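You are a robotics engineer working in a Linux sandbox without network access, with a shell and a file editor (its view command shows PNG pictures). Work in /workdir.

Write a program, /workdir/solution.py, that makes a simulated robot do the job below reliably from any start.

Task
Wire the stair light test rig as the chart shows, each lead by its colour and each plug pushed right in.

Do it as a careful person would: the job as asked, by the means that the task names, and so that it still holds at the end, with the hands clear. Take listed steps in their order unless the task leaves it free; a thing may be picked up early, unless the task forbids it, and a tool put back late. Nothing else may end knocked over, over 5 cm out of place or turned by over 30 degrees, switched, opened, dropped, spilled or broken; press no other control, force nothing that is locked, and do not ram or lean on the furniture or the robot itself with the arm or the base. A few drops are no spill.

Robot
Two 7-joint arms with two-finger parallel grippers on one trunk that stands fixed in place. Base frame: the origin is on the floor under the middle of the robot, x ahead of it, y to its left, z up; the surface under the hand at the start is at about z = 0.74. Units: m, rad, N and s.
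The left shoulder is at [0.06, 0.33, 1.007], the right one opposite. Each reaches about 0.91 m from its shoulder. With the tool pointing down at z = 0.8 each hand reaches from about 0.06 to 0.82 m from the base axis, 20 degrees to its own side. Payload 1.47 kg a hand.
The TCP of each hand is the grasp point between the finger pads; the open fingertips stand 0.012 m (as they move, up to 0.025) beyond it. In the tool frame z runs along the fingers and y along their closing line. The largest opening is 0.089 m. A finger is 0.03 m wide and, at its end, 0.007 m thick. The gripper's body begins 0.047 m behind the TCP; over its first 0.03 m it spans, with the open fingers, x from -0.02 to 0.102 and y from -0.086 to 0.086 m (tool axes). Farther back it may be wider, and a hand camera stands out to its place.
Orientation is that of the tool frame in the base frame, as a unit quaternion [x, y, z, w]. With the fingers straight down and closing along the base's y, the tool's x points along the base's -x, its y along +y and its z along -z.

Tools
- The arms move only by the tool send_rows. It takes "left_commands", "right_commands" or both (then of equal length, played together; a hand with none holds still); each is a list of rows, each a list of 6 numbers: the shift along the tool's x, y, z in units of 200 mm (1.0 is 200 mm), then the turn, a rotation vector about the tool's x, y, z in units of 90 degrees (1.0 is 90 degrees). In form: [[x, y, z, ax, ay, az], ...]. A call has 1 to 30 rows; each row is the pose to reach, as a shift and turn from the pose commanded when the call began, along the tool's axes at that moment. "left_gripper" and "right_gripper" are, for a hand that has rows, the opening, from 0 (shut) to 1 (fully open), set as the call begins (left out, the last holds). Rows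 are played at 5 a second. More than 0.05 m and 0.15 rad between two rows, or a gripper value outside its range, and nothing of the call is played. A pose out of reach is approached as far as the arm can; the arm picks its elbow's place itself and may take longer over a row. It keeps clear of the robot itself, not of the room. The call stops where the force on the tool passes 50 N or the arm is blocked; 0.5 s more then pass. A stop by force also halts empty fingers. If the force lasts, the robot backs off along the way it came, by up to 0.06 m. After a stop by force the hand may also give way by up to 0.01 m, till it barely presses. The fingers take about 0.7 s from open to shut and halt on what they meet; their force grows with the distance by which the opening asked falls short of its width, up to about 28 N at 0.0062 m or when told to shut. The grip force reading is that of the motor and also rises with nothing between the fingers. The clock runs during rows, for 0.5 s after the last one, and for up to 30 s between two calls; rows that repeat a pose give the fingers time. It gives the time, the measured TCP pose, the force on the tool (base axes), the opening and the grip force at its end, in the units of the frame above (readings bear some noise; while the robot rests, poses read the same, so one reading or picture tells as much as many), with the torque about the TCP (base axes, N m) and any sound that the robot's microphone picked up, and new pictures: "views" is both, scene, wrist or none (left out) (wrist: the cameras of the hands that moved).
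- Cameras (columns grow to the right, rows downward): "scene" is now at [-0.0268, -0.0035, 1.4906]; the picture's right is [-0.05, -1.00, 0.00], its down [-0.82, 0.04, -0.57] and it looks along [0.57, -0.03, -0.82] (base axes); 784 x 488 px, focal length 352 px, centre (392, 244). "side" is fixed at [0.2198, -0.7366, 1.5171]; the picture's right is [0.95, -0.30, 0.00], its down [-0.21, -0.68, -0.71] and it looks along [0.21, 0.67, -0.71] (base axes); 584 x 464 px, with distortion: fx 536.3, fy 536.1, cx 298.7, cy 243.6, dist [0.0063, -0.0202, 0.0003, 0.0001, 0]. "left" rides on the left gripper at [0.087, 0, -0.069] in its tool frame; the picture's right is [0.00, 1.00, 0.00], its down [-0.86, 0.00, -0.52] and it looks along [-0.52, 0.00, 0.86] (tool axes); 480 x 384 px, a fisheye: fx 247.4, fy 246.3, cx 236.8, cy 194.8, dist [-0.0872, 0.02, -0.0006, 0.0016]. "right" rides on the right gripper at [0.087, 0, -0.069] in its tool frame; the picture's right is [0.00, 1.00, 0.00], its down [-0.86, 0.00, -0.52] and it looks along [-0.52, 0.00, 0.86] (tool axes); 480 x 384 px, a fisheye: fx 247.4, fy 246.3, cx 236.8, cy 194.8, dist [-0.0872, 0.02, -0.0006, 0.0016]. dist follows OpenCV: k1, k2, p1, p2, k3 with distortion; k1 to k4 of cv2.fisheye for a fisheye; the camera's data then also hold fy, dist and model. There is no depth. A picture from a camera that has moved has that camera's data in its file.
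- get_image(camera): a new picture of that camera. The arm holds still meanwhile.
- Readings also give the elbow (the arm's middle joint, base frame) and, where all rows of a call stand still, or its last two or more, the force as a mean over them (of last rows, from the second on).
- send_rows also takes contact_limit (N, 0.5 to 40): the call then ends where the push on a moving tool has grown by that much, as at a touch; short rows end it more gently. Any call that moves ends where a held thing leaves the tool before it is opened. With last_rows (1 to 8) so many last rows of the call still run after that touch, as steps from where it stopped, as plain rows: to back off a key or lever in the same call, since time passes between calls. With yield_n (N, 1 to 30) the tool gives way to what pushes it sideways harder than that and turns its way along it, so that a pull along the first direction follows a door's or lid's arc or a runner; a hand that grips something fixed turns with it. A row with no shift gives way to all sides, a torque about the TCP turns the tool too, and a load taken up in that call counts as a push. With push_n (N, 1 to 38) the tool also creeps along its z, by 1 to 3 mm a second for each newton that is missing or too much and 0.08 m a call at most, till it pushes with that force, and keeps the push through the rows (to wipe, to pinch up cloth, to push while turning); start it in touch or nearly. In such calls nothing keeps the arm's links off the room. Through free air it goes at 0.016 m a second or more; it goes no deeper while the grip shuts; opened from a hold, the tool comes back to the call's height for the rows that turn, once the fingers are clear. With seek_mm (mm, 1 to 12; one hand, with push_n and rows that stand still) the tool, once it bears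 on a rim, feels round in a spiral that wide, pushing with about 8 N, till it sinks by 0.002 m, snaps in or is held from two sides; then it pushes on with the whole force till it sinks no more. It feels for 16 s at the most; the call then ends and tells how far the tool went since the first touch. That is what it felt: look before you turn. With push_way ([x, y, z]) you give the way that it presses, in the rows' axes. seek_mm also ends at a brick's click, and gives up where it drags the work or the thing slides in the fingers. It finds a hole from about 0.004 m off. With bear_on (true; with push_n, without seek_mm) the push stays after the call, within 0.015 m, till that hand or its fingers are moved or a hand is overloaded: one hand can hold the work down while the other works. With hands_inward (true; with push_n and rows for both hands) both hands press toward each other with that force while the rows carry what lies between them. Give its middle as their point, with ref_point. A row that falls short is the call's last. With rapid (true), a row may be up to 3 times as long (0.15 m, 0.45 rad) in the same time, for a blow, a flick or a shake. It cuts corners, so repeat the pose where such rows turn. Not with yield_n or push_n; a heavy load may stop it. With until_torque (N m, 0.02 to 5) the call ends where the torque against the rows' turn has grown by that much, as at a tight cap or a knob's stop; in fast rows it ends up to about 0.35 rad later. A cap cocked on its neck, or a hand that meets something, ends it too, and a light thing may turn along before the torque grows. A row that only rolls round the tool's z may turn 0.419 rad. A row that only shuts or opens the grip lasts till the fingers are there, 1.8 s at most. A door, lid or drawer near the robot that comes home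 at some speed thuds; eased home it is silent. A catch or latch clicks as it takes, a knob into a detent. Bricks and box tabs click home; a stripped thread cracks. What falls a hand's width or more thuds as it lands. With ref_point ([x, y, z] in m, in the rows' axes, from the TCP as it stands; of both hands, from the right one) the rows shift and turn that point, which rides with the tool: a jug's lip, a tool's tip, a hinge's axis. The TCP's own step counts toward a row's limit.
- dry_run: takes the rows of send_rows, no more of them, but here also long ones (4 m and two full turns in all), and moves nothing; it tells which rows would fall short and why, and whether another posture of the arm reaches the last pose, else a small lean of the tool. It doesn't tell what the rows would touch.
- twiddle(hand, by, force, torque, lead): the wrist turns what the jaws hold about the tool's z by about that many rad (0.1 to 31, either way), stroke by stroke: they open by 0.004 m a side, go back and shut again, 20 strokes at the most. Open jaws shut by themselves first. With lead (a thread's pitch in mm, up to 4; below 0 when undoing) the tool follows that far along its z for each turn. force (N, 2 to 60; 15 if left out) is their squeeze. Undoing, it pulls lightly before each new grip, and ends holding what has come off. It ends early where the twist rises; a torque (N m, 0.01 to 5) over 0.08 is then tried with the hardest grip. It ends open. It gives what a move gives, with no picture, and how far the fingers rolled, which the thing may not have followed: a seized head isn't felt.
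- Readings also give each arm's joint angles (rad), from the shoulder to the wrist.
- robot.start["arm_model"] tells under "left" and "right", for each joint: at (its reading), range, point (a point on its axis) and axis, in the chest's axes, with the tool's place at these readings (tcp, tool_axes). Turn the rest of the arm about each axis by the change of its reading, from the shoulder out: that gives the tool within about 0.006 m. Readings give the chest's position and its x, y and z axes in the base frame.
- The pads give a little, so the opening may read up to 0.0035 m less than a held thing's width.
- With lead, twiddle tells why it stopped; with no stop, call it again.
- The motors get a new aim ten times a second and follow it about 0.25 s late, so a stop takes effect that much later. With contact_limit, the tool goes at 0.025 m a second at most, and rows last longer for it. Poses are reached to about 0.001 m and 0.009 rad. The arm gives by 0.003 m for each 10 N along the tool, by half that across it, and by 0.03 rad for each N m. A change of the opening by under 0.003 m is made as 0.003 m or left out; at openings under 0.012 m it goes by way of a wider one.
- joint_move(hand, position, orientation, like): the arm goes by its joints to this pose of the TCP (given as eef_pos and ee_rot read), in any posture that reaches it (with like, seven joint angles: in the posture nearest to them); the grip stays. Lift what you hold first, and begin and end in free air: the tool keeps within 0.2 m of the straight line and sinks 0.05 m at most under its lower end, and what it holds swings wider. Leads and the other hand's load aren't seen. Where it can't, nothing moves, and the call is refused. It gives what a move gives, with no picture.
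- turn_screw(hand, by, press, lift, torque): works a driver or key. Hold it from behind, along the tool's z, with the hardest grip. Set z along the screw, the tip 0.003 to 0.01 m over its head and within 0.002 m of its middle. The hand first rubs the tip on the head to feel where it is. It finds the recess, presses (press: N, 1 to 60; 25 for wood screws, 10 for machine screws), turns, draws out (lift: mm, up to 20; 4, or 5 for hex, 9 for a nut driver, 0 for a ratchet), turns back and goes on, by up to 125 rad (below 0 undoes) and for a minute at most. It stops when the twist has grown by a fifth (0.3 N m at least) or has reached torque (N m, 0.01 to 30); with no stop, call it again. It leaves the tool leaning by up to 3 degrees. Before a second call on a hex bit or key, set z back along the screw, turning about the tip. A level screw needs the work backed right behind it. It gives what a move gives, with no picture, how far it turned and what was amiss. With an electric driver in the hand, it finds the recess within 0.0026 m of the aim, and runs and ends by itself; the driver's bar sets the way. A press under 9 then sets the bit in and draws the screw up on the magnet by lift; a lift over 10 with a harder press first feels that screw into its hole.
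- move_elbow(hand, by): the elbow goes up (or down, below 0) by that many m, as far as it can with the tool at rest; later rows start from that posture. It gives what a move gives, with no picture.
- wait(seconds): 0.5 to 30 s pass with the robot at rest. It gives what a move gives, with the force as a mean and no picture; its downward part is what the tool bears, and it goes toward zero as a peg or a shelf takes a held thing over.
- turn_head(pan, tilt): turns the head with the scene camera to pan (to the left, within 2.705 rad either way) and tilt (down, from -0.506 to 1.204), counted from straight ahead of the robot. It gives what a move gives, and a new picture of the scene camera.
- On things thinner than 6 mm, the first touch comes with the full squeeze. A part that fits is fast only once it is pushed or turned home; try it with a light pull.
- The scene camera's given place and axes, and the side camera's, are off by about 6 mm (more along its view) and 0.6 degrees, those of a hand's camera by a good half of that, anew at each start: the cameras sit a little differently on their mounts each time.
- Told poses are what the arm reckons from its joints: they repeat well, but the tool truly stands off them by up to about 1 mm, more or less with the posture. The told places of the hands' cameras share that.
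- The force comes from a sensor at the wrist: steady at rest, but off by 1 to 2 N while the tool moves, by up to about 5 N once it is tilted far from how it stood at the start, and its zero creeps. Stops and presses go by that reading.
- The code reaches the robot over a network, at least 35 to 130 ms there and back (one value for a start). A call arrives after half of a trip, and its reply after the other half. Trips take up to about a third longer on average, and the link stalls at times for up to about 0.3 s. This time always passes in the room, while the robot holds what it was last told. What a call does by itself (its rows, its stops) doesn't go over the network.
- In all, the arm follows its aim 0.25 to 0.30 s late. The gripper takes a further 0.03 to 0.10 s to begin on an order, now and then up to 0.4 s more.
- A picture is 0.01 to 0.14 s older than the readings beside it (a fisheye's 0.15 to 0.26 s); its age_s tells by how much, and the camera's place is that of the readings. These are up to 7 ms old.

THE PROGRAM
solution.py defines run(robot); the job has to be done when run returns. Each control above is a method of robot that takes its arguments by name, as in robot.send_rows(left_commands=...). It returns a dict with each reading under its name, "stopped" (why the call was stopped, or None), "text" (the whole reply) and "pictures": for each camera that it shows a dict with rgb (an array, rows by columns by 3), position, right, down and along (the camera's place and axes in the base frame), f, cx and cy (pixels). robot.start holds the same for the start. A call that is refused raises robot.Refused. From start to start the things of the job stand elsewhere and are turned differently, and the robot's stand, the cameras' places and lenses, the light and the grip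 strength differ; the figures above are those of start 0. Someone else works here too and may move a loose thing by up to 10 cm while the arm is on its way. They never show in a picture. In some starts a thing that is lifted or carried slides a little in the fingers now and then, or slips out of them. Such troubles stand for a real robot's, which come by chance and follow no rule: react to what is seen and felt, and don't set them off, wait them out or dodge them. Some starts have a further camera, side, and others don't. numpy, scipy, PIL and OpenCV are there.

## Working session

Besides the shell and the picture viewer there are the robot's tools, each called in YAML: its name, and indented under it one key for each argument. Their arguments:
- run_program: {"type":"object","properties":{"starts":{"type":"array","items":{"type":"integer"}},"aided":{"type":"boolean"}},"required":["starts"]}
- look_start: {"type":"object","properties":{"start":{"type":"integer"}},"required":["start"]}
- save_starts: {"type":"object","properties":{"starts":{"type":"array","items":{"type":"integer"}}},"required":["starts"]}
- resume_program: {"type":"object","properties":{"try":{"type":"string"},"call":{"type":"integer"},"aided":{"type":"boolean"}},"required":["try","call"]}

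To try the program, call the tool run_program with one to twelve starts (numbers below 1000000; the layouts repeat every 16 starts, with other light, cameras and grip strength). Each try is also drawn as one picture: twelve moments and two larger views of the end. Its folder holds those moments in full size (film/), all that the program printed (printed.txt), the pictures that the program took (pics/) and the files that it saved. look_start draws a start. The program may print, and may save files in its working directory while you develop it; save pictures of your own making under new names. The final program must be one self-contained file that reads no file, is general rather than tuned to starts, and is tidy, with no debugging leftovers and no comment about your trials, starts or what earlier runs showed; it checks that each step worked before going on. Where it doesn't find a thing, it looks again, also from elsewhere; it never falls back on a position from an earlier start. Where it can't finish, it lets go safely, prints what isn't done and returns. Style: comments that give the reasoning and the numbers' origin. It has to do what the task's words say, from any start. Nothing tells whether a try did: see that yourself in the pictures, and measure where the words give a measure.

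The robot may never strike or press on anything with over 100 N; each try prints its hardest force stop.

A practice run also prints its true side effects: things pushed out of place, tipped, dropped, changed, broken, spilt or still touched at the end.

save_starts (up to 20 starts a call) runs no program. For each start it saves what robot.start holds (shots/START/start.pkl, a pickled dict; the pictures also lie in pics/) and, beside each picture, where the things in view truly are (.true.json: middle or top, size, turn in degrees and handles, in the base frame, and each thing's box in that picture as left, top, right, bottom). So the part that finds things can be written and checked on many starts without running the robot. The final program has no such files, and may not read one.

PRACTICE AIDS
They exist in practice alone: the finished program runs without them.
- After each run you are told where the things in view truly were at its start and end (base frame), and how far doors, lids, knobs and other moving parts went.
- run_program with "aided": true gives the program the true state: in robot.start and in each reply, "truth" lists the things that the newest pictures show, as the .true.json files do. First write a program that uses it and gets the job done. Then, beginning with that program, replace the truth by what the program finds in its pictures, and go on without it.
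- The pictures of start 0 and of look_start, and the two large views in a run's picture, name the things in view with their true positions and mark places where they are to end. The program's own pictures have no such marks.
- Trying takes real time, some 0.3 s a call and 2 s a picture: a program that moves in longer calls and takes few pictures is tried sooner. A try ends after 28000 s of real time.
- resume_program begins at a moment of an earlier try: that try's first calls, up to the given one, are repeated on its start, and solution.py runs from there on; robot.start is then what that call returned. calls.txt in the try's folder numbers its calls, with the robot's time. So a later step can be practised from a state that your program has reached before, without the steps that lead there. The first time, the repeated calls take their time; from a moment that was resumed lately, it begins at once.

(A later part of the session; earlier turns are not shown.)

```bash
cd /workdir/src; wc -l *.py; cat 10_head.py 20_geometry.py 50_hands.py
```

```text
   63 10_head.py
  126 20_geometry.py
  275 30_rig.py
  172 40_plugs.py
  158 50_hands.py
   84 60_plan.py
  357 70_job.py
 1235 total
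"""Wire the stair light test rig as its chart shows.

The head camera finds the rig. Each hand camera is then calibrated on the rig's
sockets, and one of them reads the chart. The plugs are taken from the mat one
by one, pushed home in their sockets and at the end all looked over again.

Unless noted otherwise, places are in metres in the rig's frame: the origin is
on the mat under the middle of the rig's face, x goes into the face, y to the
left and z up.
"""
import collections
import functools
import itertools
from dataclasses import dataclass

import cv2
import numpy as np
from scipy.optimize import least_squares, linear_sum_assignment
from scipy.sparse import coo_matrix
from scipy.sparse.csgraph import dijkstra
from scipy.spatial import KDTree
from scipy.spatial.transform import Rotation

AHEAD, LEFT, UP = np.eye(3)

# The rig's face, measured in calibrated hand-camera pictures: 14 sockets from
# left to right, 36 mm apart within a panel.
SOCKET_Y = np.array([290, 254, 218, 160, 124, 54, 18,
                     -18, -54, -124, -160, -218, -254, -290]) / 1000
SOCKET_Z = 0.042
SOCKET_RADIUS = 0.008
SOCKETS = np.outer(SOCKET_Y, LEFT) + SOCKET_Z * UP
LABEL_RISE = 0.0225  # from a socket up to the middle of its letter
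RIG_HALF_WIDTH, RIG_HEIGHT = 0.318, 0.104
RIG_RGB = (65, 95, 100)
# First socket, last socket and colour of each panel; the second is SUPPLY.
PANELS = ((0, 2, (215, 205, 180)), (3, 4, (215, 180, 40)), (5, 8, (175, 190, 205)),
          (9, 10, (190, 210, 175)), (11, 13, (215, 205, 180)))
PANEL_MARGIN, PANEL_BOTTOM, PANEL_TOP = 0.025, 0.016, 0.100
SUPPLY_MIDDLE = np.array([0.0, 0.142, 0.055])
# Bare places on the rig's top, between its switches, its lamp and its fuse.
BARE_Y = (0.180, 0.089, -0.089, -0.182)
PATCH_STEP = 0.0005  # the face is resampled a little finer than a hand's camera sees it
# The bench is given as about 0.74 m high and the mat lies on it. This only
# starts the search: the calibration measures the height.
MAT_HEIGHT_GUESS = 0.748

# A plug, from the middle of its eight-sided body: a 16 mm pin ahead, a cone and the cable behind.
BODY_HALF, CONE_END = 0.016, -0.026
BODY_RADIUS, CABLE_RADIUS = 0.007, 0.002
LOOP_HEIGHT = 0.037  # a wired lead is stiff enough to stand out nearly level

# What the colours' names mean, as shares of white.
COLOURS = {"red": (0.85, 0.22, 0.30), "orange": (0.92, 0.48, 0.18),
           "yellow": (0.90, 0.78, 0.22), "green": (0.15, 0.55, 0.35),
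           "blue": (0.17, 0.50, 0.88), "white": (0.92, 0.92, 0.92),
           "black": (0.18, 0.18, 0.18)}


class Trouble(Exception):
    """A step did not work; the message says what was seen."""


# ---------------------------------------------------------------- geometry

def unit(v):
    return v / np.linalg.norm(v, axis=-1, keepdims=True)


def distance(a, b):
    return np.linalg.norm(a - b, axis=-1)


def turn(axis, angle):
    """Rotation matrices about a base axis ('x', 'y' or 'z'), one per angle."""
    return Rotation.from_rotvec(np.multiply.outer(angle, np.eye(3)["xyz".index(axis)])).as_matrix()


def ramp(value, zero, one):
    """0 at `zero`, 1 at `one`, level beyond them."""
    return np.clip((value - zero) / (one - zero), 0, 1)


@dataclass
class Pose:
    """A frame: its origin and its axes (as columns)."""
    at: np.ndarray
    axes: np.ndarray

    def __matmul__(self, other):
        return Pose(self.outward(other.at), self.axes @ other.axes)

    def inverse(self):
        return Pose(-self.at @ self.axes, self.axes.T)

    def outward(self, points):
        return points @ self.axes.T + self.at

    def inward(self, points):
        return (points - self.at) @ self.axes

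    def moved(self, shift):
        return Pose(self.at + shift, self.axes)

    def numbers(self):
        return np.r_[self.at, Rotation.from_matrix(self.axes).as_rotvec()]

    @staticmethod
    def of(numbers):
        """From a shift and a rotation vector."""
        return Pose(np.array(numbers[:3], float), Rotation.from_rotvec(numbers[3:]).as_matrix())


# Where a hand's camera is told to ride on its tool; the axes are right, down, along.
CAMERA_ON_TOOL = Pose(np.array([0.0869, 0.0, -0.0694]), turn("y", -0.5432) @ turn("z", np.pi / 2))


def sample(image, pixels):
    """Interpolated values of an image at an array of (column, row); 0 outside."""
    flat = np.asarray(pixels, np.float32).reshape(-1, 2)
    # cv2.remap wants a two-dimensional map with sides under 32768.
    padded = np.pad(flat, ((0, -len(flat) % 256), (0, 0))).reshape(-1, 256, 2)
    values = cv2.remap(image, padded, None, cv2.INTER_LINEAR)
    values = values.reshape((-1,) + image.shape[2:])[:len(flat)]
    return values.reshape(np.shape(pixels)[:-1] + image.shape[2:])


class View:
    """A picture, its lens and its camera's pose (as told, in the base frame, unless given)."""

    def __init__(self, picture, pose=None):
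        self.picture = picture
        self.rgb = np.asarray(picture["rgb"], np.float32)
        axes = np.array([picture["right"], picture["down"], picture["along"]]).T
        self.told = Pose(np.array(picture["position"]), Rotation.from_matrix(axes).as_matrix())
        self.pose = pose or self.told
        self.focal = np.array([picture["f"], picture.get("fy", picture["f"])])
        self.centre = np.array([picture["cx"], picture["cy"]])
        # The lens as a table: angle off the axis against radius in the picture.
        self.angles = np.linspace(0, 1.5, 600)
        if picture.get("model") == "fisheye":
            self.radii = self.angles * np.polyval([*picture["dist"][::-1], 1], self.angles ** 2)
        else:
            self.radii = np.tan(self.angles)

    def project(self, points):
        q = self.pose.inward(points)
        off = np.hypot(q[..., 0], q[..., 1]) + 1e-12
        radius = np.interp(np.arctan2(off, q[..., 2]), self.angles, self.radii)
        return q[..., :2] * (radius / off)[..., None] * self.focal + self.centre

    def rays(self, pixels):
        xy = (pixels - self.centre) / self.focal
        radius = np.linalg.norm(xy, axis=-1, keepdims=True) + 1e-12
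        angle = np.interp(radius, self.radii, self.angles)
        return np.concatenate([xy * np.sin(angle) / radius, np.cos(angle)], -1) @ self.pose.axes.T

    def at_height(self, pixels, z):
        rays = self.rays(pixels)
        return self.pose.at + rays * (z - self.pose.at[2]) / rays[..., 2:]

    def colours(self, points):
        return sample(self.rgb, self.project(points))


def climb(score, start, spread, rounds=12, crowd=120):
    """Maximise score(rows of numbers) by the cross-entropy method; gives numbers and score."""
    dice = np.random.default_rng(0)
    best = np.array(start, float)
    mean, cov = np.zeros(len(best)), np.eye(len(best))
    for _ in range(rounds):
        steps = dice.multivariate_normal(mean, cov, crowd)
        steps[0] = (best - start) / spread
        scores = score(start + steps * spread)
        elite = steps[np.argsort(-scores)[:crowd // 6]]
        best = start + elite[0] * spread
        # Spread about the old mean, so that the search keeps its pace along a slope.
        cov = 0.25 * cov + 0.75 * (elite - mean).T @ (elite - mean) / len(elite)
        mean = elite.mean(0)
    return best, scores.max()


def likeness(seen, model):
    """Correlation of each row of colours with the model's, whatever the light's cast."""
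    seen = seen / (seen.mean(-2, keepdims=True) + 1e-6) - 1
    model = model / model.mean(0) - 1
    return (seen * model).sum((-1, -2)) / np.sqrt((seen ** 2).sum((-1, -2)) * (model ** 2).sum() + 1e-9)


# ------------------------------------------------------------------ the hands

def attitude(yaw=0.0, lean=0.26, roll=0.0):
    """Tool axes with the fingers down and the camera toward the robot.

    The usual lean tips the wrist back, clear of the rig and the switches on its top.
    """
    return turn("z", yaw) @ turn("x", roll) @ turn("y", -lean) @ np.diag([-1.0, 1.0, -1.0])


# The tool in the frame of the plug that it holds. The fingertips, 25 mm beyond the TCP,
# then clear the mat by 2 mm, and the face by 6 mm once the plug is home.
GRIP = Pose(np.array([-0.011, 0.0, 0.023]), attitude())
FULL_OPENING = 0.089
# Heights of the TCP at which the fingertips pass 5 cm and a held plug 3 cm over the wired leads.
TRAVEL_HEIGHT, CARRY_HEIGHT = 0.115, 0.1
# Joint angles with the elbow a little out and the first joint far from its ends.
EASY_POSTURE = [-0.9, 0.6, 0.9, 1.8, -0.7, 0.9, -2.7]


class Body:
    """The robot, its latest readings and the rig's frame in its base frame."""

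    def __init__(self, robot):
        self.robot = robot
        self.state = dict(robot.start)
        self.rig = Pose(np.zeros(3), np.eye(3))

    def call(self, control, **arguments):
        try:
            reply = getattr(self.robot, control)(**arguments)
        except self.robot.Refused as refusal:
            raise Trouble(f"{control} was refused: {refusal}") from refusal
        log_call(self, control, arguments, reply)  #DEV
        self.state.update(reply)
        return reply


class Hand:
    def __init__(self, body, name, side):
        self.body, self.name, self.side = body, name, side
        self.mount = Pose(np.zeros(3), np.eye(3))

    def reading(self, what):
        return np.array(self.body.state[f"{self.name}_{what}"])

    @property
    def pose(self):
        axes = Rotation.from_quat(self.reading("ee_rot")).as_matrix()
        return self.body.rig.inverse() @ Pose(self.reading("eef_pos"), axes)

    @property
    def force(self):
        return self.reading("force") @ self.body.rig.axes

    def holds_plug(self):
        """The opening reads 14 mm on a plug's flats, and 18 mm with a cable caught as well."""
        return 0.012 < self.reading("width") < 0.016 and self.reading("grip_force") > 8

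    def rows(self, path, step):
        """Rows from the present pose through the poses of `path`, `step` apart at most."""
        origin = last = self.pose
        rows = []
        for target in path:
            leg = (last.inverse() @ target).numbers()
            count = int(max(np.linalg.norm(leg[:3]) / step, np.linalg.norm(leg[3:]) / max(0.14, 3 * step))) + 1
            rows += [(origin.inverse() @ last @ Pose.of(leg * i / count)).numbers() for i in range(1, count + 1)]
            last = target
        return (np.array(rows) / np.repeat([0.2, np.pi / 2], 3)).tolist()

    def send(self, rows, opening=None, **options):
        options[f"{self.name}_commands"] = rows
        if opening is not None:
            options[f"{self.name}_gripper"] = float(opening / FULL_OPENING)
        return self.body.call("send_rows", **options)

    def go(self, *path, step=0.045, **options):
        """Follow the path, in calls of 30 rows at most, and give the last reply."""
        rows = self.rows(path, step)
        if len(rows) <= 30:
            return self.send(rows, **options)
        if len(path) == 1:
            path = (self.pose @ Pose.of((self.pose.inverse() @ path[0]).numbers() / 2), path[0])
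        reply = self.go(*path[:-1], step=step, **options)
        return reply if reply["stopped"] else self.go(path[-1], step=step, **options)

    def move(self, *path, **options):
        """Follow a path that should be free, to its end."""
        for leg in (path, path[-1:]):  # after a fast move the arm may still lag
            stopped = self.go(*leg, **options)["stopped"]
            if stopped:
                raise Trouble(stopped)
            miss = (self.pose.inverse() @ path[-1]).numbers()
            if np.linalg.norm(miss[:3]) < 0.006 and np.linalg.norm(miss[3:]) < 0.05:
                return
        raise Trouble(f"the {self.name} hand fell short")

    def set_opening(self, opening):
        self.send([[0.0] * 6] * 2, opening)

    def press(self, way, force, **options):
        return self.send([[0.0] * 6] * 8, push_n=force, push_way=(way @ self.pose.axes).tolist(), **options)

    def stretch(self, point):
        """How far a point is from this arm's shoulder, seen from above."""
        return distance(self.body.rig.outward(point)[:2], (0.06, self.side * 0.33))

    def reaches(self, *path):
        reply = self.body.robot.dry_run(**{f"{self.name}_commands": self.rows(path, 0.3)})
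        note("dry", self.name, reply["text"][:200])  #DEV
        return "fall short" not in reply["text"]

    def park(self, opening=None):
        """Wait high up at the side: out of the other arm's way and the head camera's view."""
        target = Pose(np.array([0.50, self.side * 0.53, 1.03]), attitude(self.side * 0.4))
        here, there = self.pose, self.body.rig.inverse() @ target
        if np.linalg.norm(here.at - there.at) > 0.02:
            self.move(here.moved(max(0.0, there.at[2] - 0.08 - here.at[2]) * UP), there, there, opening=opening)
        elif opening is not None:
            self.set_opening(opening)
        # With the second joint bent backward, the first runs into its end on a long reach.
        if self.reading("joint angles")[1] < 0:
            self.body.call("joint_move", hand=self.name, position=target.at.tolist(),
                           orientation=Rotation.from_matrix(target.axes).as_quat().tolist(), like=EASY_POSTURE)

    def picture(self):
        return self.body.call("get_image", camera=self.name)["pictures"][self.name]

    def placed(self, picture):
        told = self.body.rig.inverse() @ View(picture).told
        return HandView(picture, told @ self.mount, told @ CAMERA_ON_TOOL.inverse(), self.reading("width"))

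    def look(self):
        view = self.placed(self.picture())
        keep(self, view)  #DEV
        return view


def grips(plug):
    """Ways to take a plug, best first: the tool's pose in the plug's frame and in the rig's."""
    *_, yaw, pitch = plug_row(plug)
    # The hand follows half of a plug's pitch now and the other half when it levels it.
    upright = Pose(np.zeros(3), turn("y", -pitch / 2)) @ GRIP
    # The wrist need not turn all the way: the closing fingers straighten the plug.
    for short in (0, 0.2, 0.4):
        yield upright, plug_pose([*plug.at, yaw - np.sign(yaw) * short, pitch]) @ upright


def clear_of_rig(tool):
    """Whether the nearly shut gripper keeps 3 mm off the rig and the switches on its top."""
    # Corners of the fingers, of the body with the camera, and of the wrist. With the
    # fingers nearly shut the body is 0.13 m wide in the hand camera's pictures.
    boxes = (((-0.015, 0.015), 0.022, 0.025), ((-0.02, 0.11), 0.066, -0.047), ((-0.04, 0.11), 0.066, -0.09))
    corners = tool.outward(np.array([(x, y, z) for ends, half, z in boxes for x in ends for y in (-half, 0, half)]))
    return not ((corners[:, 0] > -0.003) & (abs(corners[:, 1]) < RIG_HALF_WIDTH + 0.02)
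                & (corners[:, 2] < RIG_HEIGHT + 0.02)).any()
```

```bash
cd /workdir/src; cat 60_plan.py 70_job.py
```

```text
# ------------------------------------------------------------------- planning

def first_move(plugs, sockets):
    """The plug and socket with which to go on with a lead, and whether the lead will curl.

    The left plug goes to the left socket. Best is to carry one plug away from the
    other, but from about 0.26 m on it would drag that one along. Then each plug has
    to pass over the other instead, which twists a curl into the cable.
    """
    if len(plugs) == 1:
        return plugs[0], min(sockets, key=lambda i: distance(SOCKETS[i], plugs[0].at)), False
    plugs = sorted(plugs, key=lambda plug: -plug.at[1])
    gaps = abs(SOCKET_Y[sockets] - [plug.at[1] for plug in plugs[::-1]])
    curls = gaps.max() > 0.26
    first = gaps.argmin() if curls else gaps.argmax()
    return plugs[first], sockets[first], curls


def next_step(chart, loose, filled):
    """The plug and socket to do next, or None; `loose` lists the plugs of each colour.

    A wired lead stands out in a loop over the row of loose plugs, and any plug under
    it has to be drawn out from there. The leads go in the order that buries plugs least.
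    Each is finished before the next is begun, so that the cables don't plait.
    """
    sockets = {colour: [i for i, name in enumerate(chart) if name == colour and i not in filled] for colour in loose}
    moves = {colour: first_move(loose[colour], free) for colour, free in sockets.items() if free and loose[colour]}

    @functools.cache
    def burial(over, under):
        ends = SOCKET_Y[sockets[over]]
        half = 0.41 * np.ptp(ends) + 0.02  # the loop narrows toward the row, and the fingers need room
        depths = np.maximum(half - abs(ends.mean() - [plug.at[1] for plug in loose[under]]), 0)
        # A curl about halves the loop. One deep plug is worse than several shallow ones.
        return ((depths * (0.5 if moves[over][2] else 1)) ** 3).sum()

    order = [colour for colour in moves if len(sockets[colour]) == 1] or min(
        itertools.permutations(moves), key=lambda order: sum(itertools.starmap(burial, itertools.combinations(order, 2))))
    return moves[order[0]][:2] if order else None


def trace_cable(view, colour, *ends):
    """Points along a raised cable: the way between its two ends that keeps most to its colour."""
    x, y = np.meshgrid(np.arange(CONE_END - BODY_HALF, -0.24, -0.003), np.arange(-0.39, 0.39, 0.003))
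    points = np.stack([x, y, np.full(x.shape, LOOP_HEIGHT)], -1).reshape(-1, 3)
    ink = sample(cv2.dilate(view.ink(colour), np.ones((3, 3))), view.project(points))
    cost = np.where(view.frames(points), 1 / (0.03 + ink), 3)  # out of the picture it may run anywhere
    a, b = KDTree(points).query_pairs(0.007, output_type="ndarray").T
    steps = coo_matrix(((cost[a] + cost[b]) * distance(points[a], points[b]), (a, b)), 2 * cost.shape)
    first, last = (distance(points, end).argmin() for end in ends)
    _, before = dijkstra(steps, directed=False, indices=last, return_predecessors=True)
    path = [first]
    while path[-1] != last:
        path.append(before[path[-1]])
    return points[path]


def encloses(loop, point):
    """Whether a point lies between a wired lead and the rig."""
    outline = np.vstack([loop[0] * LEFT, loop, loop[-1] * LEFT])[:, :2]
    return cv2.pointPolygonTest(outline.astype(np.float32), point[:2].tolist(), False) > 0


def way_in(plug, obstacles, loops):
    """The shift from a plug to where the fingers can come down, and go up again with it.

    Between there and the plug they slide low over the mat and push any cable aside.
    The place has to be outside the `loops`: a plug that came up through one would
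    link the two leads, and then might not reach its socket.
    """
    level = turn("z", heading(plug))
    obstacles = (np.reshape(obstacles, (-1, 3)) - plug.at) @ level

    def merit(step):
        # Fingers and plug together cover from 23 mm behind its middle to the pin's tip.
        gaps = abs(obstacles - step - 0.005 * AHEAD)[:, :2] - (0.028, BODY_RADIUS)
        room = gaps.max(1).min(initial=0.008)
        return room - 0.1 * np.linalg.norm(step) - 0.012 * sum(encloses(loop, plug.at + level @ step) for loop in loops)

    steps = [np.array([x, y, 0]) * 0.004 for x in range(-22, 9) for y in range(-15, 16)]
    tool = plug @ GRIP
    return level @ max((step for step in steps if clear_of_rig(tool.moved(level @ step))), key=merit, default=np.zeros(3))


# -------------------------------------------------------------------- the job

def seated(socket):
    """The pose of a plug that is right in."""
    return Pose(SOCKETS[socket] - BODY_HALF * AHEAD, np.eye(3))


class Job:
    def __init__(self, robot):
        self.body = Body(robot)
        self.hands = [Hand(self.body, "left", 1), Hand(self.body, "right", -1)]
        self.head_error = None  # turns the head camera's frame of the rig into the calibrated one
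        self.labels = {}
        self.chart = None       # the colour for each socket
        self.loose = {}         # colour: poses of its loose plugs, in the base frame
        self.laid_out = {}      # the same before any was touched
        self.filled = set()     # sockets that hold a plug
        self.home = set()       # those in which it is right in
        self.setbacks = collections.Counter()  # by colour

    def other(self, hand):
        return self.hands[hand is self.hands[0]]

    def nearest_hand(self, point):
        return min(self.hands, key=lambda hand: hand.stretch(point))

    # ---- finding things

    def spot_rig(self):
        """The rig's frame as the head camera sees it."""
        for hand in self.hands:
            hand.park(FULL_OPENING)
        rig = find_rig(View(self.body.call("get_image", camera="scene")["pictures"]["scene"]))
        for pan, tilt in ((0, 0.85), (0.45, 0.8), (-0.45, 0.8)):
            rig = rig or find_rig(View(self.body.call("turn_head", pan=pan, tilt=tilt)["pictures"]["scene"]))
        if not rig:
            raise Trouble("the rig is nowhere to be seen")
        return rig

    def measure_up(self, back):
        """Calibrate the hands' cameras on the empty rig, from `back` farther off than usual."""
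        self.body.rig = self.spot_rig()
        views = [[], []]
        for hand, own in zip(self.hands, views):
            # Two very different views tell a shifted camera from a tilted one.
            for x, y, z, yaw, lean in ((-0.10, 0.17, 0.11, 0.5, 0.15), (-0.12, 0.20, 0.20, 0, 0.05)):
                pose = Pose(np.array([x - back, hand.side * y, z]), attitude(hand.side * yaw, lean))
                hand.move(pose, pose)
                own.append(View(hand.picture()))
        rig, mounts = calibrate(views, self.body.rig) or (None, None)
        if not rig:
            raise Trouble("the hands' cameras don't show the sockets where the head camera does")
        self.head_error, self.body.rig = rig @ self.body.rig.inverse(), rig
        for hand, mount in zip(self.hands, mounts):
            hand.mount = mount
        views = [hand.placed(view.picture) for hand, own in zip(self.hands, views) for view in own]
        self.labels = learn_labels(views)
        stash(self)  #DEV
        self.take_stock(views)
        self.laid_out = {colour: list(plugs) for colour, plugs in self.loose.items()}

    def study_chart(self):
        """Look over the rig at the chart, which is too small in the head camera's picture."""
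        for y, yaw, z in ((0, 0, 0.36), (0.12, 0.25, 0.33), (-0.12, -0.25, 0.33), (0, 0, 0.42)):
            pose = Pose(np.array([0.04, y, z]), attitude(yaw, lean=0.7))
            hand = self.nearest_hand(pose.at)
            self.other(hand).park()
            hand.go(pose, pose)
            self.chart = read_chart(hand.look())
            if self.chart:
                return
        raise Trouble("the chart can't be read")

    def look(self, hand, slack=0.012):
        """A picture, and the rig's shift in it (or None), by which its frame is brought up to date."""
        view = hand.look()
        shift = rig_shift(view, self.labels, slack)
        if shift:
            self.body.rig = self.body.rig @ shift.moved(-shift.at[2] * UP)
            view = hand.placed(view.picture)
        return view, shift

    def take_stock(self, views):
        """Note where the loose plugs lie; tell whether all were found."""
        for colour in COLOURS:
            taken = [seated(i).at for i in self.filled if self.chart[i] == colour]
            plugs = []
            for _, plug in sorted((fit for view in views for fit in view.loose_plugs(colour, taken)), key=lambda fit: -fit[0]):
                if all(distance(plug.at, other.at) > 0.02 for other in plugs):
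                    plugs.append(plug)
            self.loose[colour] = [self.body.rig @ plug for plug in plugs[:2 - len(taken)]]
            note("stock", colour, [mm(plug_row(p)) for p in plugs])  #DEV
        return sum(map(len, self.loose.values())) + len(self.filled) == len(SOCKETS)

    def overview(self, x, spread, slack=0.012):
        """Steep views along the rig, each with the rig's shift in it."""
        for hand in sorted(self.hands, key=lambda hand: hand.pose.at[2]):
            self.other(hand).park()
            for y in spread:
                pose = Pose(np.array([x, hand.side * y, 0.16]), attitude(lean=0.08))
                hand.go(pose, pose, opening=FULL_OPENING)
                yield self.look(hand, slack)

    def survey(self):
        """See anew where the rig stands, which plugs are in it and where the others lie."""
        rig = self.head_error @ self.spot_rig()
        note("head says", mm((self.body.rig.inverse() @ rig).numbers()))  #DEV
        if distance(rig.outward(SOCKETS), self.body.rig.outward(SOCKETS)).max() > 0.012:
            self.body.rig = rig
        views, shifts = zip(*self.overview(-0.05, (0.08, 0.24), slack=0.017))
        if not any(shifts):
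            raise Trouble("the hands' cameras don't show the rig where the head camera does")
        for socket in sorted(self.filled):
            self.check_socket(min(views, key=lambda view: distance(view.pose.at, SOCKETS[socket])), socket)
        if not self.take_stock(views):
            self.take_stock([*views, *(view for view, _ in self.overview(-0.13, (0.02, 0.18, 0.34)))])

    def check_socket(self, view, socket):
        """How far the plug stands out of its socket; the books are corrected by what is seen."""
        match, plug = fit_plug([view], self.chart[socket], seated(socket), IN_A_SOCKET, REAR_RIM)
        gap = seated(socket).at[0] - plug.at[0] + 0.0015  # the plug's shaded back looks that much shorter
        note("socket", self.chart[socket], round(match, 2), mm(gap))  #DEV
        if match < 0.5 or distance(plug.at, seated(socket).at) > 0.016:
            self.filled.discard(socket)
        if gap > 0.0035 or socket not in self.filled:  # before its snap, a plug stands out by 4 to 5 mm
            self.home.discard(socket)
        return gap

    def sight_plug(self, hand, colour, plug):
        """Find a plug anew and measure it from two sides; gives the last view and its pose."""
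        pictures = []
        for aside in (0.06 * hand.side, 0):
            tool = plug_pose([*plug.at, np.clip(heading(plug), -0.6, 0.6), 0]) @ GRIP.moved(aside * LEFT)
            tool.at = np.array([min(tool.at[0], -0.07), tool.at[1], TRAVEL_HEIGHT])
            hand.go(tool, tool, opening=0.0)
            view, _ = self.look(hand)
            found = view.loose_plugs(colour, [seated(i).at for i in self.filled])
            note("found", [(round(float(m), 2), mm(plug_row(p))) for m, p in found], true_plugs(self.body, colour))  #DEV
            if not found:
                raise Trouble(f"the {colour} plug is not where it was")
            plug = max(found, key=lambda fit: fit[0] - 10 * distance(fit[1].at, plug.at))[1]
            pictures.append(view.picture)
        match, seen = triangulate([hand.placed(pictures[0]), view], colour, plug)
        note("two sides", round(match, 2), mm(plug_row(seen)))  #DEV
        # Most plugs lie flat on the mat, and then the single view is the more exact.
        return view, seen if seen.at[2] > 0.013 or abs(plug_row(seen)[4]) > 0.25 else plug

    # ---- handling a plug

    def plan_pick(self, hand, colour, plug, view):
        """The grip, the tool's pose for it and the shift to its way in; None if this hand can't."""
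        ends = collections.defaultdict(list)
        obstacles, loops = [], []
        for socket in self.filled:
            ends[self.chart[socket]].append(seated(socket).outward(CONE_END * AHEAD))
            obstacles += [SOCKETS[socket] - (x, y, 0) for x in (0, 0.02, 0.04) for y in (-BODY_RADIUS, BODY_RADIUS)]
        for name, points in ends.items():
            if len(points) == 2:
                loops.append(trace_cable(view, name, *points))
                obstacles += list(loops[-1])
            elif name == colour:  # near the loose plug, its own cable is down on the mat
                cable = trace_cable(view, name, *points, view.at_height(view.project(plug.at), LOOP_HEIGHT))
                obstacles += list(cable[:-22])
        # The cable of a plug that has been carried before already lies on top of the loops.
        untouched = any(distance(self.body.rig.inward(first.at), plug.at) < 0.08 for first in self.laid_out[colour])
        shift = way_in(plug, obstacles, loops if untouched else [])
        note("way in", mm(shift))  #DEV
        for grip, tool in grips(plug):
            if clear_of_rig(tool) and hand.reaches(tool.moved(shift + 0.06 * UP), tool.moved(shift), tool):
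                return grip, tool, shift
        return None

    def pick(self, hand, colour, plug, tool, shift):
        low = tool.moved(0.016 * UP)  # the fingertips pass over plugs and under no raised cable
        entry = low.moved(shift)
        hand.move(entry.moved(0.045 * UP))
        hand.move(entry, low, step=0.005, contact_limit=5)
        hand.move(low, low, opening=0.028)
        match, seen = fit_plug([hand.look()], colour, plug, (0.002, 0.002, 0, 0.05, 0))
        note("low", round(match, 2), mm(plug_row(plug.inverse() @ seen)))  #DEV
        hand.move(tool, step=0.003, contact_limit=8)
        hand.set_opening(0.0)
        if not hand.holds_plug():
            raise Trouble(f"the fingers shut to {1000 * hand.reading('width'):.0f} mm, not on the {colour} plug alone")
        hand.look()  #DEV
        hand.move(low, entry, contact_limit=6)

    def insert(self, hand, colour, socket, grip):
        lifted = hand.pose.moved((CARRY_HEIGHT - hand.pose.at[2]) * UP)
        # Rolling about the plug lengthens the reach.
        homes = (Pose(seated(socket).at, turn("x", -hand.side * roll)) @ grip for roll in (0, 0.2, 0.35, 0.5))
        home = next((home for home in homes if clear_of_rig(home) and hand.reaches(lifted, home.moved(0.025 * AHEAD))), None)
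        if not home:
            raise Trouble(f"the {hand.name} hand can't bring the {colour} plug to its socket as it holds it")
        front = home.moved(-0.028 * AHEAD)  # the pin's tip is then 12 mm off the face
        hand.move(lifted, home.moved([-0.045, 0, 0.035]), front.moved(0.025 * UP), front, contact_limit=6)
        view, shift = self.look(hand)
        match, seen = fit_plug([view], colour, hand.pose @ grip.inverse(), (0.002, 0.001, 0, 0.02, 0))  #DEV
        note("front", round(match, 2), mm(plug_row(grip @ hand.pose.inverse() @ seen)), true_plugs(self.body, colour), mm((hand.pose @ grip.inverse()).outward(0.003 * AHEAD)))  #DEV
        if not shift:  # a rolled gripper may hide the face
            aside = Pose(front.at + (-0.04, hand.side * 0.06, 0.035), attitude())
            hand.go(front.moved(0.03 * UP), aside, contact_limit=6)
            view, shift = self.look(hand)
            if not shift:
                raise Trouble("the rig is not where it was")
            hand.move(front.moved(0.03 * UP), front, contact_limit=6)
        if not hand.holds_plug():
            raise Trouble(f"the {colour} plug slipped out of the fingers")
        home = home.moved(0.7 * shift.at[2] * UP)
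        hand.go(home.moved(-0.02 * AHEAD), step=0.003, contact_limit=6)
        reply = hand.go(home, step=0.0015, contact_limit=6)
        touch = hand.pose.at[0]
        if touch < home.at[0] - 0.011:
            reply = hand.press(AHEAD, 8, seek_mm=7)
            if hand.pose.at[0] < min(home.at[0] - 0.011, touch + 0.0035):
                raise Trouble(f"the {colour} plug did not find its hole")
        self.filled.add(socket)
        if "snap" in reply["text"] or self.push(hand, home, 19 - 17 * abs(SOCKET_Y[socket])):
            self.home.add(socket)
        self.let_go(hand)

    def push(self, hand, home, limit):
        snapped = False
        for _ in range(16):
            if snapped or -hand.force[0] > limit or hand.pose.at[0] > home.at[0] + 0.004:
                break
            snapped = "snap" in hand.go(hand.pose.moved(0.002 * AHEAD))["text"]
        hand.go(hand.pose.moved(0.0003 * hand.force[0] * AHEAD))
        return snapped

    def steady(self, helper, socket):
        """Bear down on a bare place of the rig's top, as near the socket as leaves room for both hands."""
        spots = sorted((y for y in BARE_Y if helper.side * (y - SOCKET_Y[socket]) > 0.19), key=lambda y: helper.side * y)
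        for y, lean in itertools.product(spots, (0.35, 0.55, 0.7)):
            axes = attitude(-helper.side * 0.35, lean)
            tool = Pose(np.array([0.028, y, RIG_HEIGHT]) - axes @ (0.015, 0, 0.025), axes)
            if helper.reaches(tool.moved(0.08 * UP), tool.moved(0.01 * AHEAD)):
                helper.move(tool.moved(0.08 * UP), tool.moved(0.012 * UP), opening=0.0)
                if not helper.go(tool.moved(-0.008 * UP), step=0.002, contact_limit=4)["stopped"]:
                    return False
                helper.press(unit(np.array([-0.4, 0.15 * helper.side, -1])), 32, bear_on=True)
                return helper.force[2] > 15
        return False

    def press_home(self, socket):
        hand, helper = self.hands[::1 if SOCKET_Y[socket] > 0 else -1]
        helper.park()
        home = (seated(socket) @ GRIP).moved(-0.005 * UP)
        over = home.moved([-0.015, 0, 0.085])
        hand.move(over, over, opening=0.026)
        view, shift = self.look(hand)
        if not shift:
            raise Trouble("the rig is not where it was")
        tool = home.moved(-np.clip(self.check_socket(view, socket), 0.003, 0.011) * AHEAD)
        if socket not in self.filled:
            raise Trouble(f"the {self.chart[socket]} plug is no longer in its socket")
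        hand.move(tool.moved(0.035 * UP))
        hand.move(tool, step=0.003, contact_limit=5)
        hand.set_opening(0.0)
        if hand.holds_plug() and self.steady(helper, socket) and self.push(hand, home, 34):
            self.home.add(socket)
        helper.park()
        self.let_go(hand)
        if socket not in self.home:
            raise Trouble(f"the {self.chart[socket]} plug did not snap home")

    def let_go(self, hand):
        hand.set_opening(max(0.024, min(hand.reading("width") + 0.008, FULL_OPENING)))
        tool = hand.pose
        out = tool.moved(-0.02 * tool.axes[:, 2])
        hand.go(out, out.moved(max(TRAVEL_HEIGHT + 0.02 - out.at[2], 0) * UP), step=0.02)

    def put_down(self, hand, grip, near):
        """Lay the held plug straight on the mat, in a free place as close as may be to y = `near`."""
        taken = [self.body.rig.inward(plug.at)[1] for plugs in self.loose.values() for plug in plugs]
        places = near + np.arange(-0.1, 0.1, 0.004)
        room = abs(places[:, None] - np.r_[taken, SOCKET_Y[sorted(self.filled)], -0.39, 0.39]).min(1).clip(0, 0.04)
        y = places[(room * (abs(places) < 0.36) - 0.15 * abs(places - near)).argmax()]
        tool = Pose(np.array([-0.08, y, BODY_RADIUS]), np.eye(3)) @ grip
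        clear = hand.pose.moved(min(-0.06 - hand.pose.at[0], 0) * AHEAD)
        for path in ([clear, clear.moved((CARRY_HEIGHT - clear.at[2]) * UP), tool.moved(0.07 * UP)], [tool]):
            hand.go(*path, contact_limit=6)

    def wire(self, plug, socket):
        """Take a loose plug and push it into its socket."""
        colour = self.chart[socket]
        self.loose[colour].sort(key=lambda other: distance(other.at, self.body.rig.outward(plug.at)))
        # Rolling the hand about the plug adds about 6 cm to its reach at the socket.
        for hand in sorted(self.hands, key=lambda hand: max(hand.stretch(plug.at), hand.stretch(SOCKETS[socket]) - 0.08)):
            self.other(hand).park()
            view, plug = self.sight_plug(hand, colour, plug)
            plan = self.plan_pick(hand, colour, plug, view)
            if plan:
                break
        else:
            raise Trouble(f"neither hand can get at the {colour} plug")
        grip, tool, shift = plan
        self.pick(hand, colour, plug, tool, shift)
        del self.loose[colour][0]
        try:
            self.insert(hand, colour, socket, grip)
        except Trouble:
            if hand.holds_plug() and socket not in self.filled:
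                self.put_down(hand, grip, (plug.at[1] + SOCKET_Y[socket]) / 2)
            raise
        self.check_socket(self.look(hand)[0], socket)
        note("done", socket in self.home, true_plugs(self.body, colour))  #DEV
        if socket not in self.filled:
            raise Trouble(f"the {colour} plug did not stay in its socket")

    # ---- the whole

    def wire_all(self):
        """Go on till no plug is left that is worth trying."""
        while True:
            hopeful = [colour for colour in COLOURS if self.setbacks[colour] < SETBACKS_PER_LEAD]
            started = [socket for socket in self.filled - self.home if self.chart[socket] in hopeful]
            loose = {colour: [self.body.rig.inverse() @ plug for plug in self.loose[colour]] for colour in hopeful}
            plug, socket = (None, started[0]) if started else next_step(self.chart, loose, self.filled) or (None, None)
            if socket is None:
                return
            note("=========", self.chart[socket], mm(plug.at) if plug else "press", mm(SOCKET_Y[socket]))  #DEV
            try:
                self.wire(plug, socket) if plug else self.press_home(socket)
            except Trouble:
                self.setbacks[self.chart[socket]] += 1
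                raise

    def work(self):
        for attempt in range(ROUNDS):
            try:
                if not self.labels:
                    self.measure_up(0.015 * (attempt % 3))
                elif self.chart:
                    self.survey()
                if len(self.home) == len(SOCKETS):
                    break
                if not self.chart:
                    self.study_chart()
                self.wire_all()
            except Trouble as trouble:
                print(f"Looking again: {trouble}.")
                note("TROUBLE", trouble)  #DEV
                for hand in self.hands:
                    if hand.pose.at[2] < 0.15:
                        hand.look()  #DEV
                        self.let_go(hand)
        for hand in self.hands:
            hand.park()
        print("home", len(self.home))


ROUNDS, SETBACKS_PER_LEAD = 6, 3


def run(robot):
    Job(robot).work()
```

```bash
cd /workdir/src; cat 40_plugs.py
```

```text
# ---------------------------------------------------------- plugs in pictures

def plug_pose(row):
    """A plug's frame from x, y, z, yaw and pitch: mid-body, with x toward the pin."""
    return Pose(np.array(row[:3]), turn("z", row[3]) @ turn("y", row[4]))


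def heading(pose):
    return np.arctan2(pose.axes[1, 0], pose.axes[0, 0])


def plug_row(pose):
    return np.r_[pose.at, heading(pose), -np.arcsin(pose.axes[2, 0])]


def plug_rim():
    """A plug's outline, one half and then the other: place on its axis, radius, angle round it."""
    side = [(s, BODY_RADIUS, 0) for s in np.linspace(-0.014, 0.014, 5)]
    front = [(BODY_HALF, BODY_RADIUS, a) for a in np.radians([35, 55, 78])]
    shoulder = [(-BODY_HALF, BODY_RADIUS, a) for a in np.radians([-20, -32])]
    half = np.array(side + front + shoulder + [(-0.024, 0.0035, 0), (-0.032, CABLE_RADIUS, 0)])
    return np.vstack([half, half * (1, 1, -1) + (0, 0, np.pi)]).T


RIM = plug_rim()
REAR_RIM = RIM[:, RIM[0] < -0.01]  # all of a seated plug that shows against the mat
# How unsure x, y, z, yaw and pitch are when a plug's pose is refined.
ON_THE_MAT = (0.002, 0.002, 0, 0.1, 0)
IN_THE_AIR = (0.002, 0.001, 0.002, 0.05, 0.08)
IN_A_SOCKET = (0.003, 0.001, 0, 0.02, 0)


class HandView(View):
    """A hand camera's picture, placed in the rig's frame, that can tell the leads' colours."""

    def __init__(self, picture, pose, tool, opening):
        super().__init__(picture, pose)
        self.tool = tool
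        pixels = np.indices(self.rgb.shape[1::-1]).T
        ground = self.at_height(pixels, 0)
        self.ground = self.shows(ground) & (self.rays(pixels)[..., 2] < 0) & (ground[..., 0] < 0)
        mat = self.ground & (ground[..., 0] > -0.26) & (abs(ground[..., 1]) < 0.37)
        # The grey mat tells the colour of the light.
        smooth = cv2.GaussianBlur(self.rgb, (0, 0), 0.7)
        grey = np.median(smooth[mat], 0) if mat.sum() > 500 else np.ones(3)
        balanced = (smooth * grey.mean() / grey).astype(np.float32)
        self.hue, self.saturation, _ = cv2.split(cv2.cvtColor(balanced, cv2.COLOR_RGB2HSV))
        # Shadows vary, so white and black are told against the grey ground round about.
        # All else is overlaid with a chequerboard, which leaves the median as it is.
        brightness = balanced.mean(2).clip(1, 254)
        around = np.where(self.ground & (self.saturation < 0.25), brightness, pixels.sum(2) % 2 * 255)
        around = cv2.medianBlur(around.astype(np.uint8), 101)
        self.shade = brightness / np.where(around % 255, around, grey.mean())
        # Scaled so that, in light or shadow, they step up by about 1 from the mat to a plug.
        self.tones = {"white": np.log(balanced.min(2) + 5) / 0.25, "black": -np.log(balanced.max(2) + 5) / 0.7}
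        self.inks, self.clear_parts = {}, {}
        self.fingers = np.zeros(brightness.shape, np.uint8)
        for side in (1, -1):  # as boxes that thicken from the tip up
            corners = [(x, side * (opening / 2 + y), z) for x in (-0.016, 0.016)
                       for y, z in ((0, 0.025), (0.008, 0.025), (0, -0.03), (0.021, -0.03))]
            pixels = self.project(tool.outward(np.array(corners))).round().astype(np.int32)
            cv2.fillConvexPoly(self.fingers, cv2.convexHull(pixels), 1)

    def frames(self, points):
        """Whether points lie within the picture and the fisheye's circle."""
        pixels = self.project(points)
        return ((unit(points - self.pose.at) @ self.pose.axes[:, 2] > np.cos(1.11))
                & (pixels >= 0).all(-1) & (pixels < self.rgb.shape[1::-1]).all(-1))

    def shows(self, points):
        """Whether points are in the picture, on the near side of the line of sight past the fingertips."""
        return self.frames(points) & ((points - self.pose.at) @ self.tool.axes @ (1, 0, 0.72) > 0)

    def ink(self, colour):
        """For each pixel, from 0 to 1, how well it shows a lead of this colour."""
        if colour not in self.inks:
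            if colour == "white":
                ink = ramp(self.shade, 1.05, 1.3) * ramp(self.saturation, 0.35, 0.2)
            elif colour == "black":
                ink = ramp(self.shade, 0.72, 0.42) * ramp(self.saturation, 0.5, 0.3)
            else:
                hue = cv2.cvtColor(np.float32([[COLOURS[colour]]]), cv2.COLOR_RGB2HSV)[0, 0, 0]
                # Red, orange and yellow lie about 28 degrees of hue apart.
                ink = ramp(abs((self.hue - hue + 180) % 360 - 180), 18, 10) * ramp(self.saturation, 0.25, 0.6)
            self.inks[colour] = ink.astype(np.float32)
        return self.inks[colour]

    def clear_part(self, colour):
        """For each pixel, 1 unless a finger or another lead may hide this colour there."""
        if colour not in self.clear_parts:
            # Not white and black, which are too like the mat's own light and shadow.
            others = np.max([self.ink(name) for name in COLOURS if name not in (colour, *self.tones)], 0) > 0.6
            self.clear_parts[colour] = 1 - cv2.dilate(others | self.fingers, np.ones((3, 3))).astype(np.float32)
        return self.clear_parts[colour]

    def plug_match(self, colour, rows, rim=RIM):
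        """For each plug pose, up to 1: the colour is inside the outline and not outside it."""
        place, radius, angle = rim
        middle = rows[:, None, :3]
        axis = (turn("z", rows[:, 3]) @ turn("y", rows[:, 4]))[:, None, :, 0]
        sight = unit(middle - self.pose.at)
        side = unit(np.cross(sight, axis))
        lengthwise = np.cross(side, sight)
        over = np.cross(axis, side)
        over *= np.sign((over * lengthwise).sum(-1, keepdims=True))
        cos, sin = np.cos(angle)[:, None], np.sin(angle)[:, None]
        rim = middle + axis * place[:, None] + radius[:, None] * (side * cos + over * sin)
        out = side * cos + lengthwise * sin
        margins = np.array([[-0.0022, -0.0007], [0.0022, 0.0007]])[..., None, None, None]
        pixels = self.project(rim + margins * out)
        inside, outside = sample(self.tones.get(colour, self.ink(colour)), pixels)
        clear = sample(self.clear_part(colour), pixels).min(0)
        steps = (inside - outside).clip(-1, 1)
        # A cable gives one edge of a body as well; only a body gives the opposite one too.
        opposite = np.roll(steps + 1 - clear, len(place) // 2, axis=2)
        steps = (steps + np.minimum(steps, opposite)) / 2
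        return (steps * clear).mean((0, 2)) / (0.35 + 0.65 * clear.mean((0, 2)))

    def plug_near(self, colour, plug):
        """Match and pose of a plug that may have swung or slid a little on the mat."""
        slides = np.arange(-0.02, 0.021, 0.002)
        moves = np.array(list(itertools.product(slides, slides, [0], np.arange(-1.05, 1.1, 0.15), [0])))
        rows = plug_row(plug) + moves
        start = rows[(self.plug_match(colour, rows) - 4 * np.linalg.norm(moves[:, :2], axis=1)).argmax()]
        return max((fit_plug([self], colour, pose, ON_THE_MAT) for pose in (plug, plug_pose(start))), key=lambda fit: fit[0])

    def loose_plugs(self, colour, seated):
        """Match and pose of each plug of this colour in view, but for those at the `seated` places."""
        x, y = np.meshgrid(np.arange(-0.42, -0.004, 0.001), np.arange(-0.52, 0.52, 0.001))
        ground = np.stack([x, y, np.full(x.shape, BODY_RADIUS)], -1)
        pixels = self.project(ground)
        clear = self.clear_part(colour) * self.ground
        inked, seen = (cv2.GaussianBlur(sample(image, pixels), (0, 0), 4) for image in (self.ink(colour) * clear, clear))
        # Over that spread a body, 14 mm wide, is nearly all colour and a 4 mm cable under half.
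        share = inked / (seen + 0.1) * (distance(ground, self.pose.at) < 2.3 * self.pose.at[2])  # not too aslant
        _, _, _, middles = cv2.connectedComponentsWithStats(
            ((share > 0.45) & (share == cv2.dilate(share, np.ones((21, 21))))).astype(np.uint8))
        found = []
        for col, row in middles[1:].astype(int):
            middle = ground[row, col]
            if any(distance(self.at_height(self.project(at), BODY_RADIUS), middle) < 0.02 for at in seated):
                continue
            starts = np.array([[*(middle + turn("z", yaw) @ (x, y, 0)), yaw, 0] for yaw in np.arange(-3, 3.1, 0.2)
                               for x in np.arange(-0.012, 0.013, 0.004) for y in (-0.003, 0, 0.003)])
            # With its cable hidden a plug looks much the same reversed; most point at the rig.
            start = starts[(self.plug_match(colour, starts) + 0.04 * np.cos(starts[:, 3])).argmax()]
            found.append(fit_plug([self], colour, plug_pose(start), ON_THE_MAT))
        found.sort(key=lambda fit: -fit[0])
        return [(match, plug) for i, (match, plug) in enumerate(found)
                if match > 0.4 and plug.at[0] < -0.004 and self.shows(plug.outward(np.outer([-0.03, 0.022], AHEAD))).all()
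                and all(np.linalg.norm(plug.at - other.at) > 0.013 for _, other in found[:i])]


def fit_plug(views, colour, plug, spread, rim=RIM):
    """Match and refined pose of a plug."""
    def score(rows):
        return np.mean([view.plug_match(colour, rows, rim) for view in views], 0)

    row, match = climb(score, plug_row(plug), np.array(spread) + 1e-9)
    return match, plug_pose(row)


def triangulate(views, colour, plug):
    """Match and full pose of a plug that the last view shows as if it lay flat at `plug`."""
    pixel = views[-1].project(plug.at)
    rows = np.array([[*views[-1].at_height(pixel, z), heading(plug) + yaw, pitch]
                     for z in np.arange(BODY_RADIUS, 0.07, 0.002)
                     for yaw in np.arange(-0.3, 0.31, 0.1) for pitch in np.arange(-0.6, 1, 0.15)])
    start = rows[np.sum([view.plug_match(colour, rows) for view in views], 0).argmax()]
    return fit_plug(views, colour, plug_pose(start), IN_THE_AIR)
```

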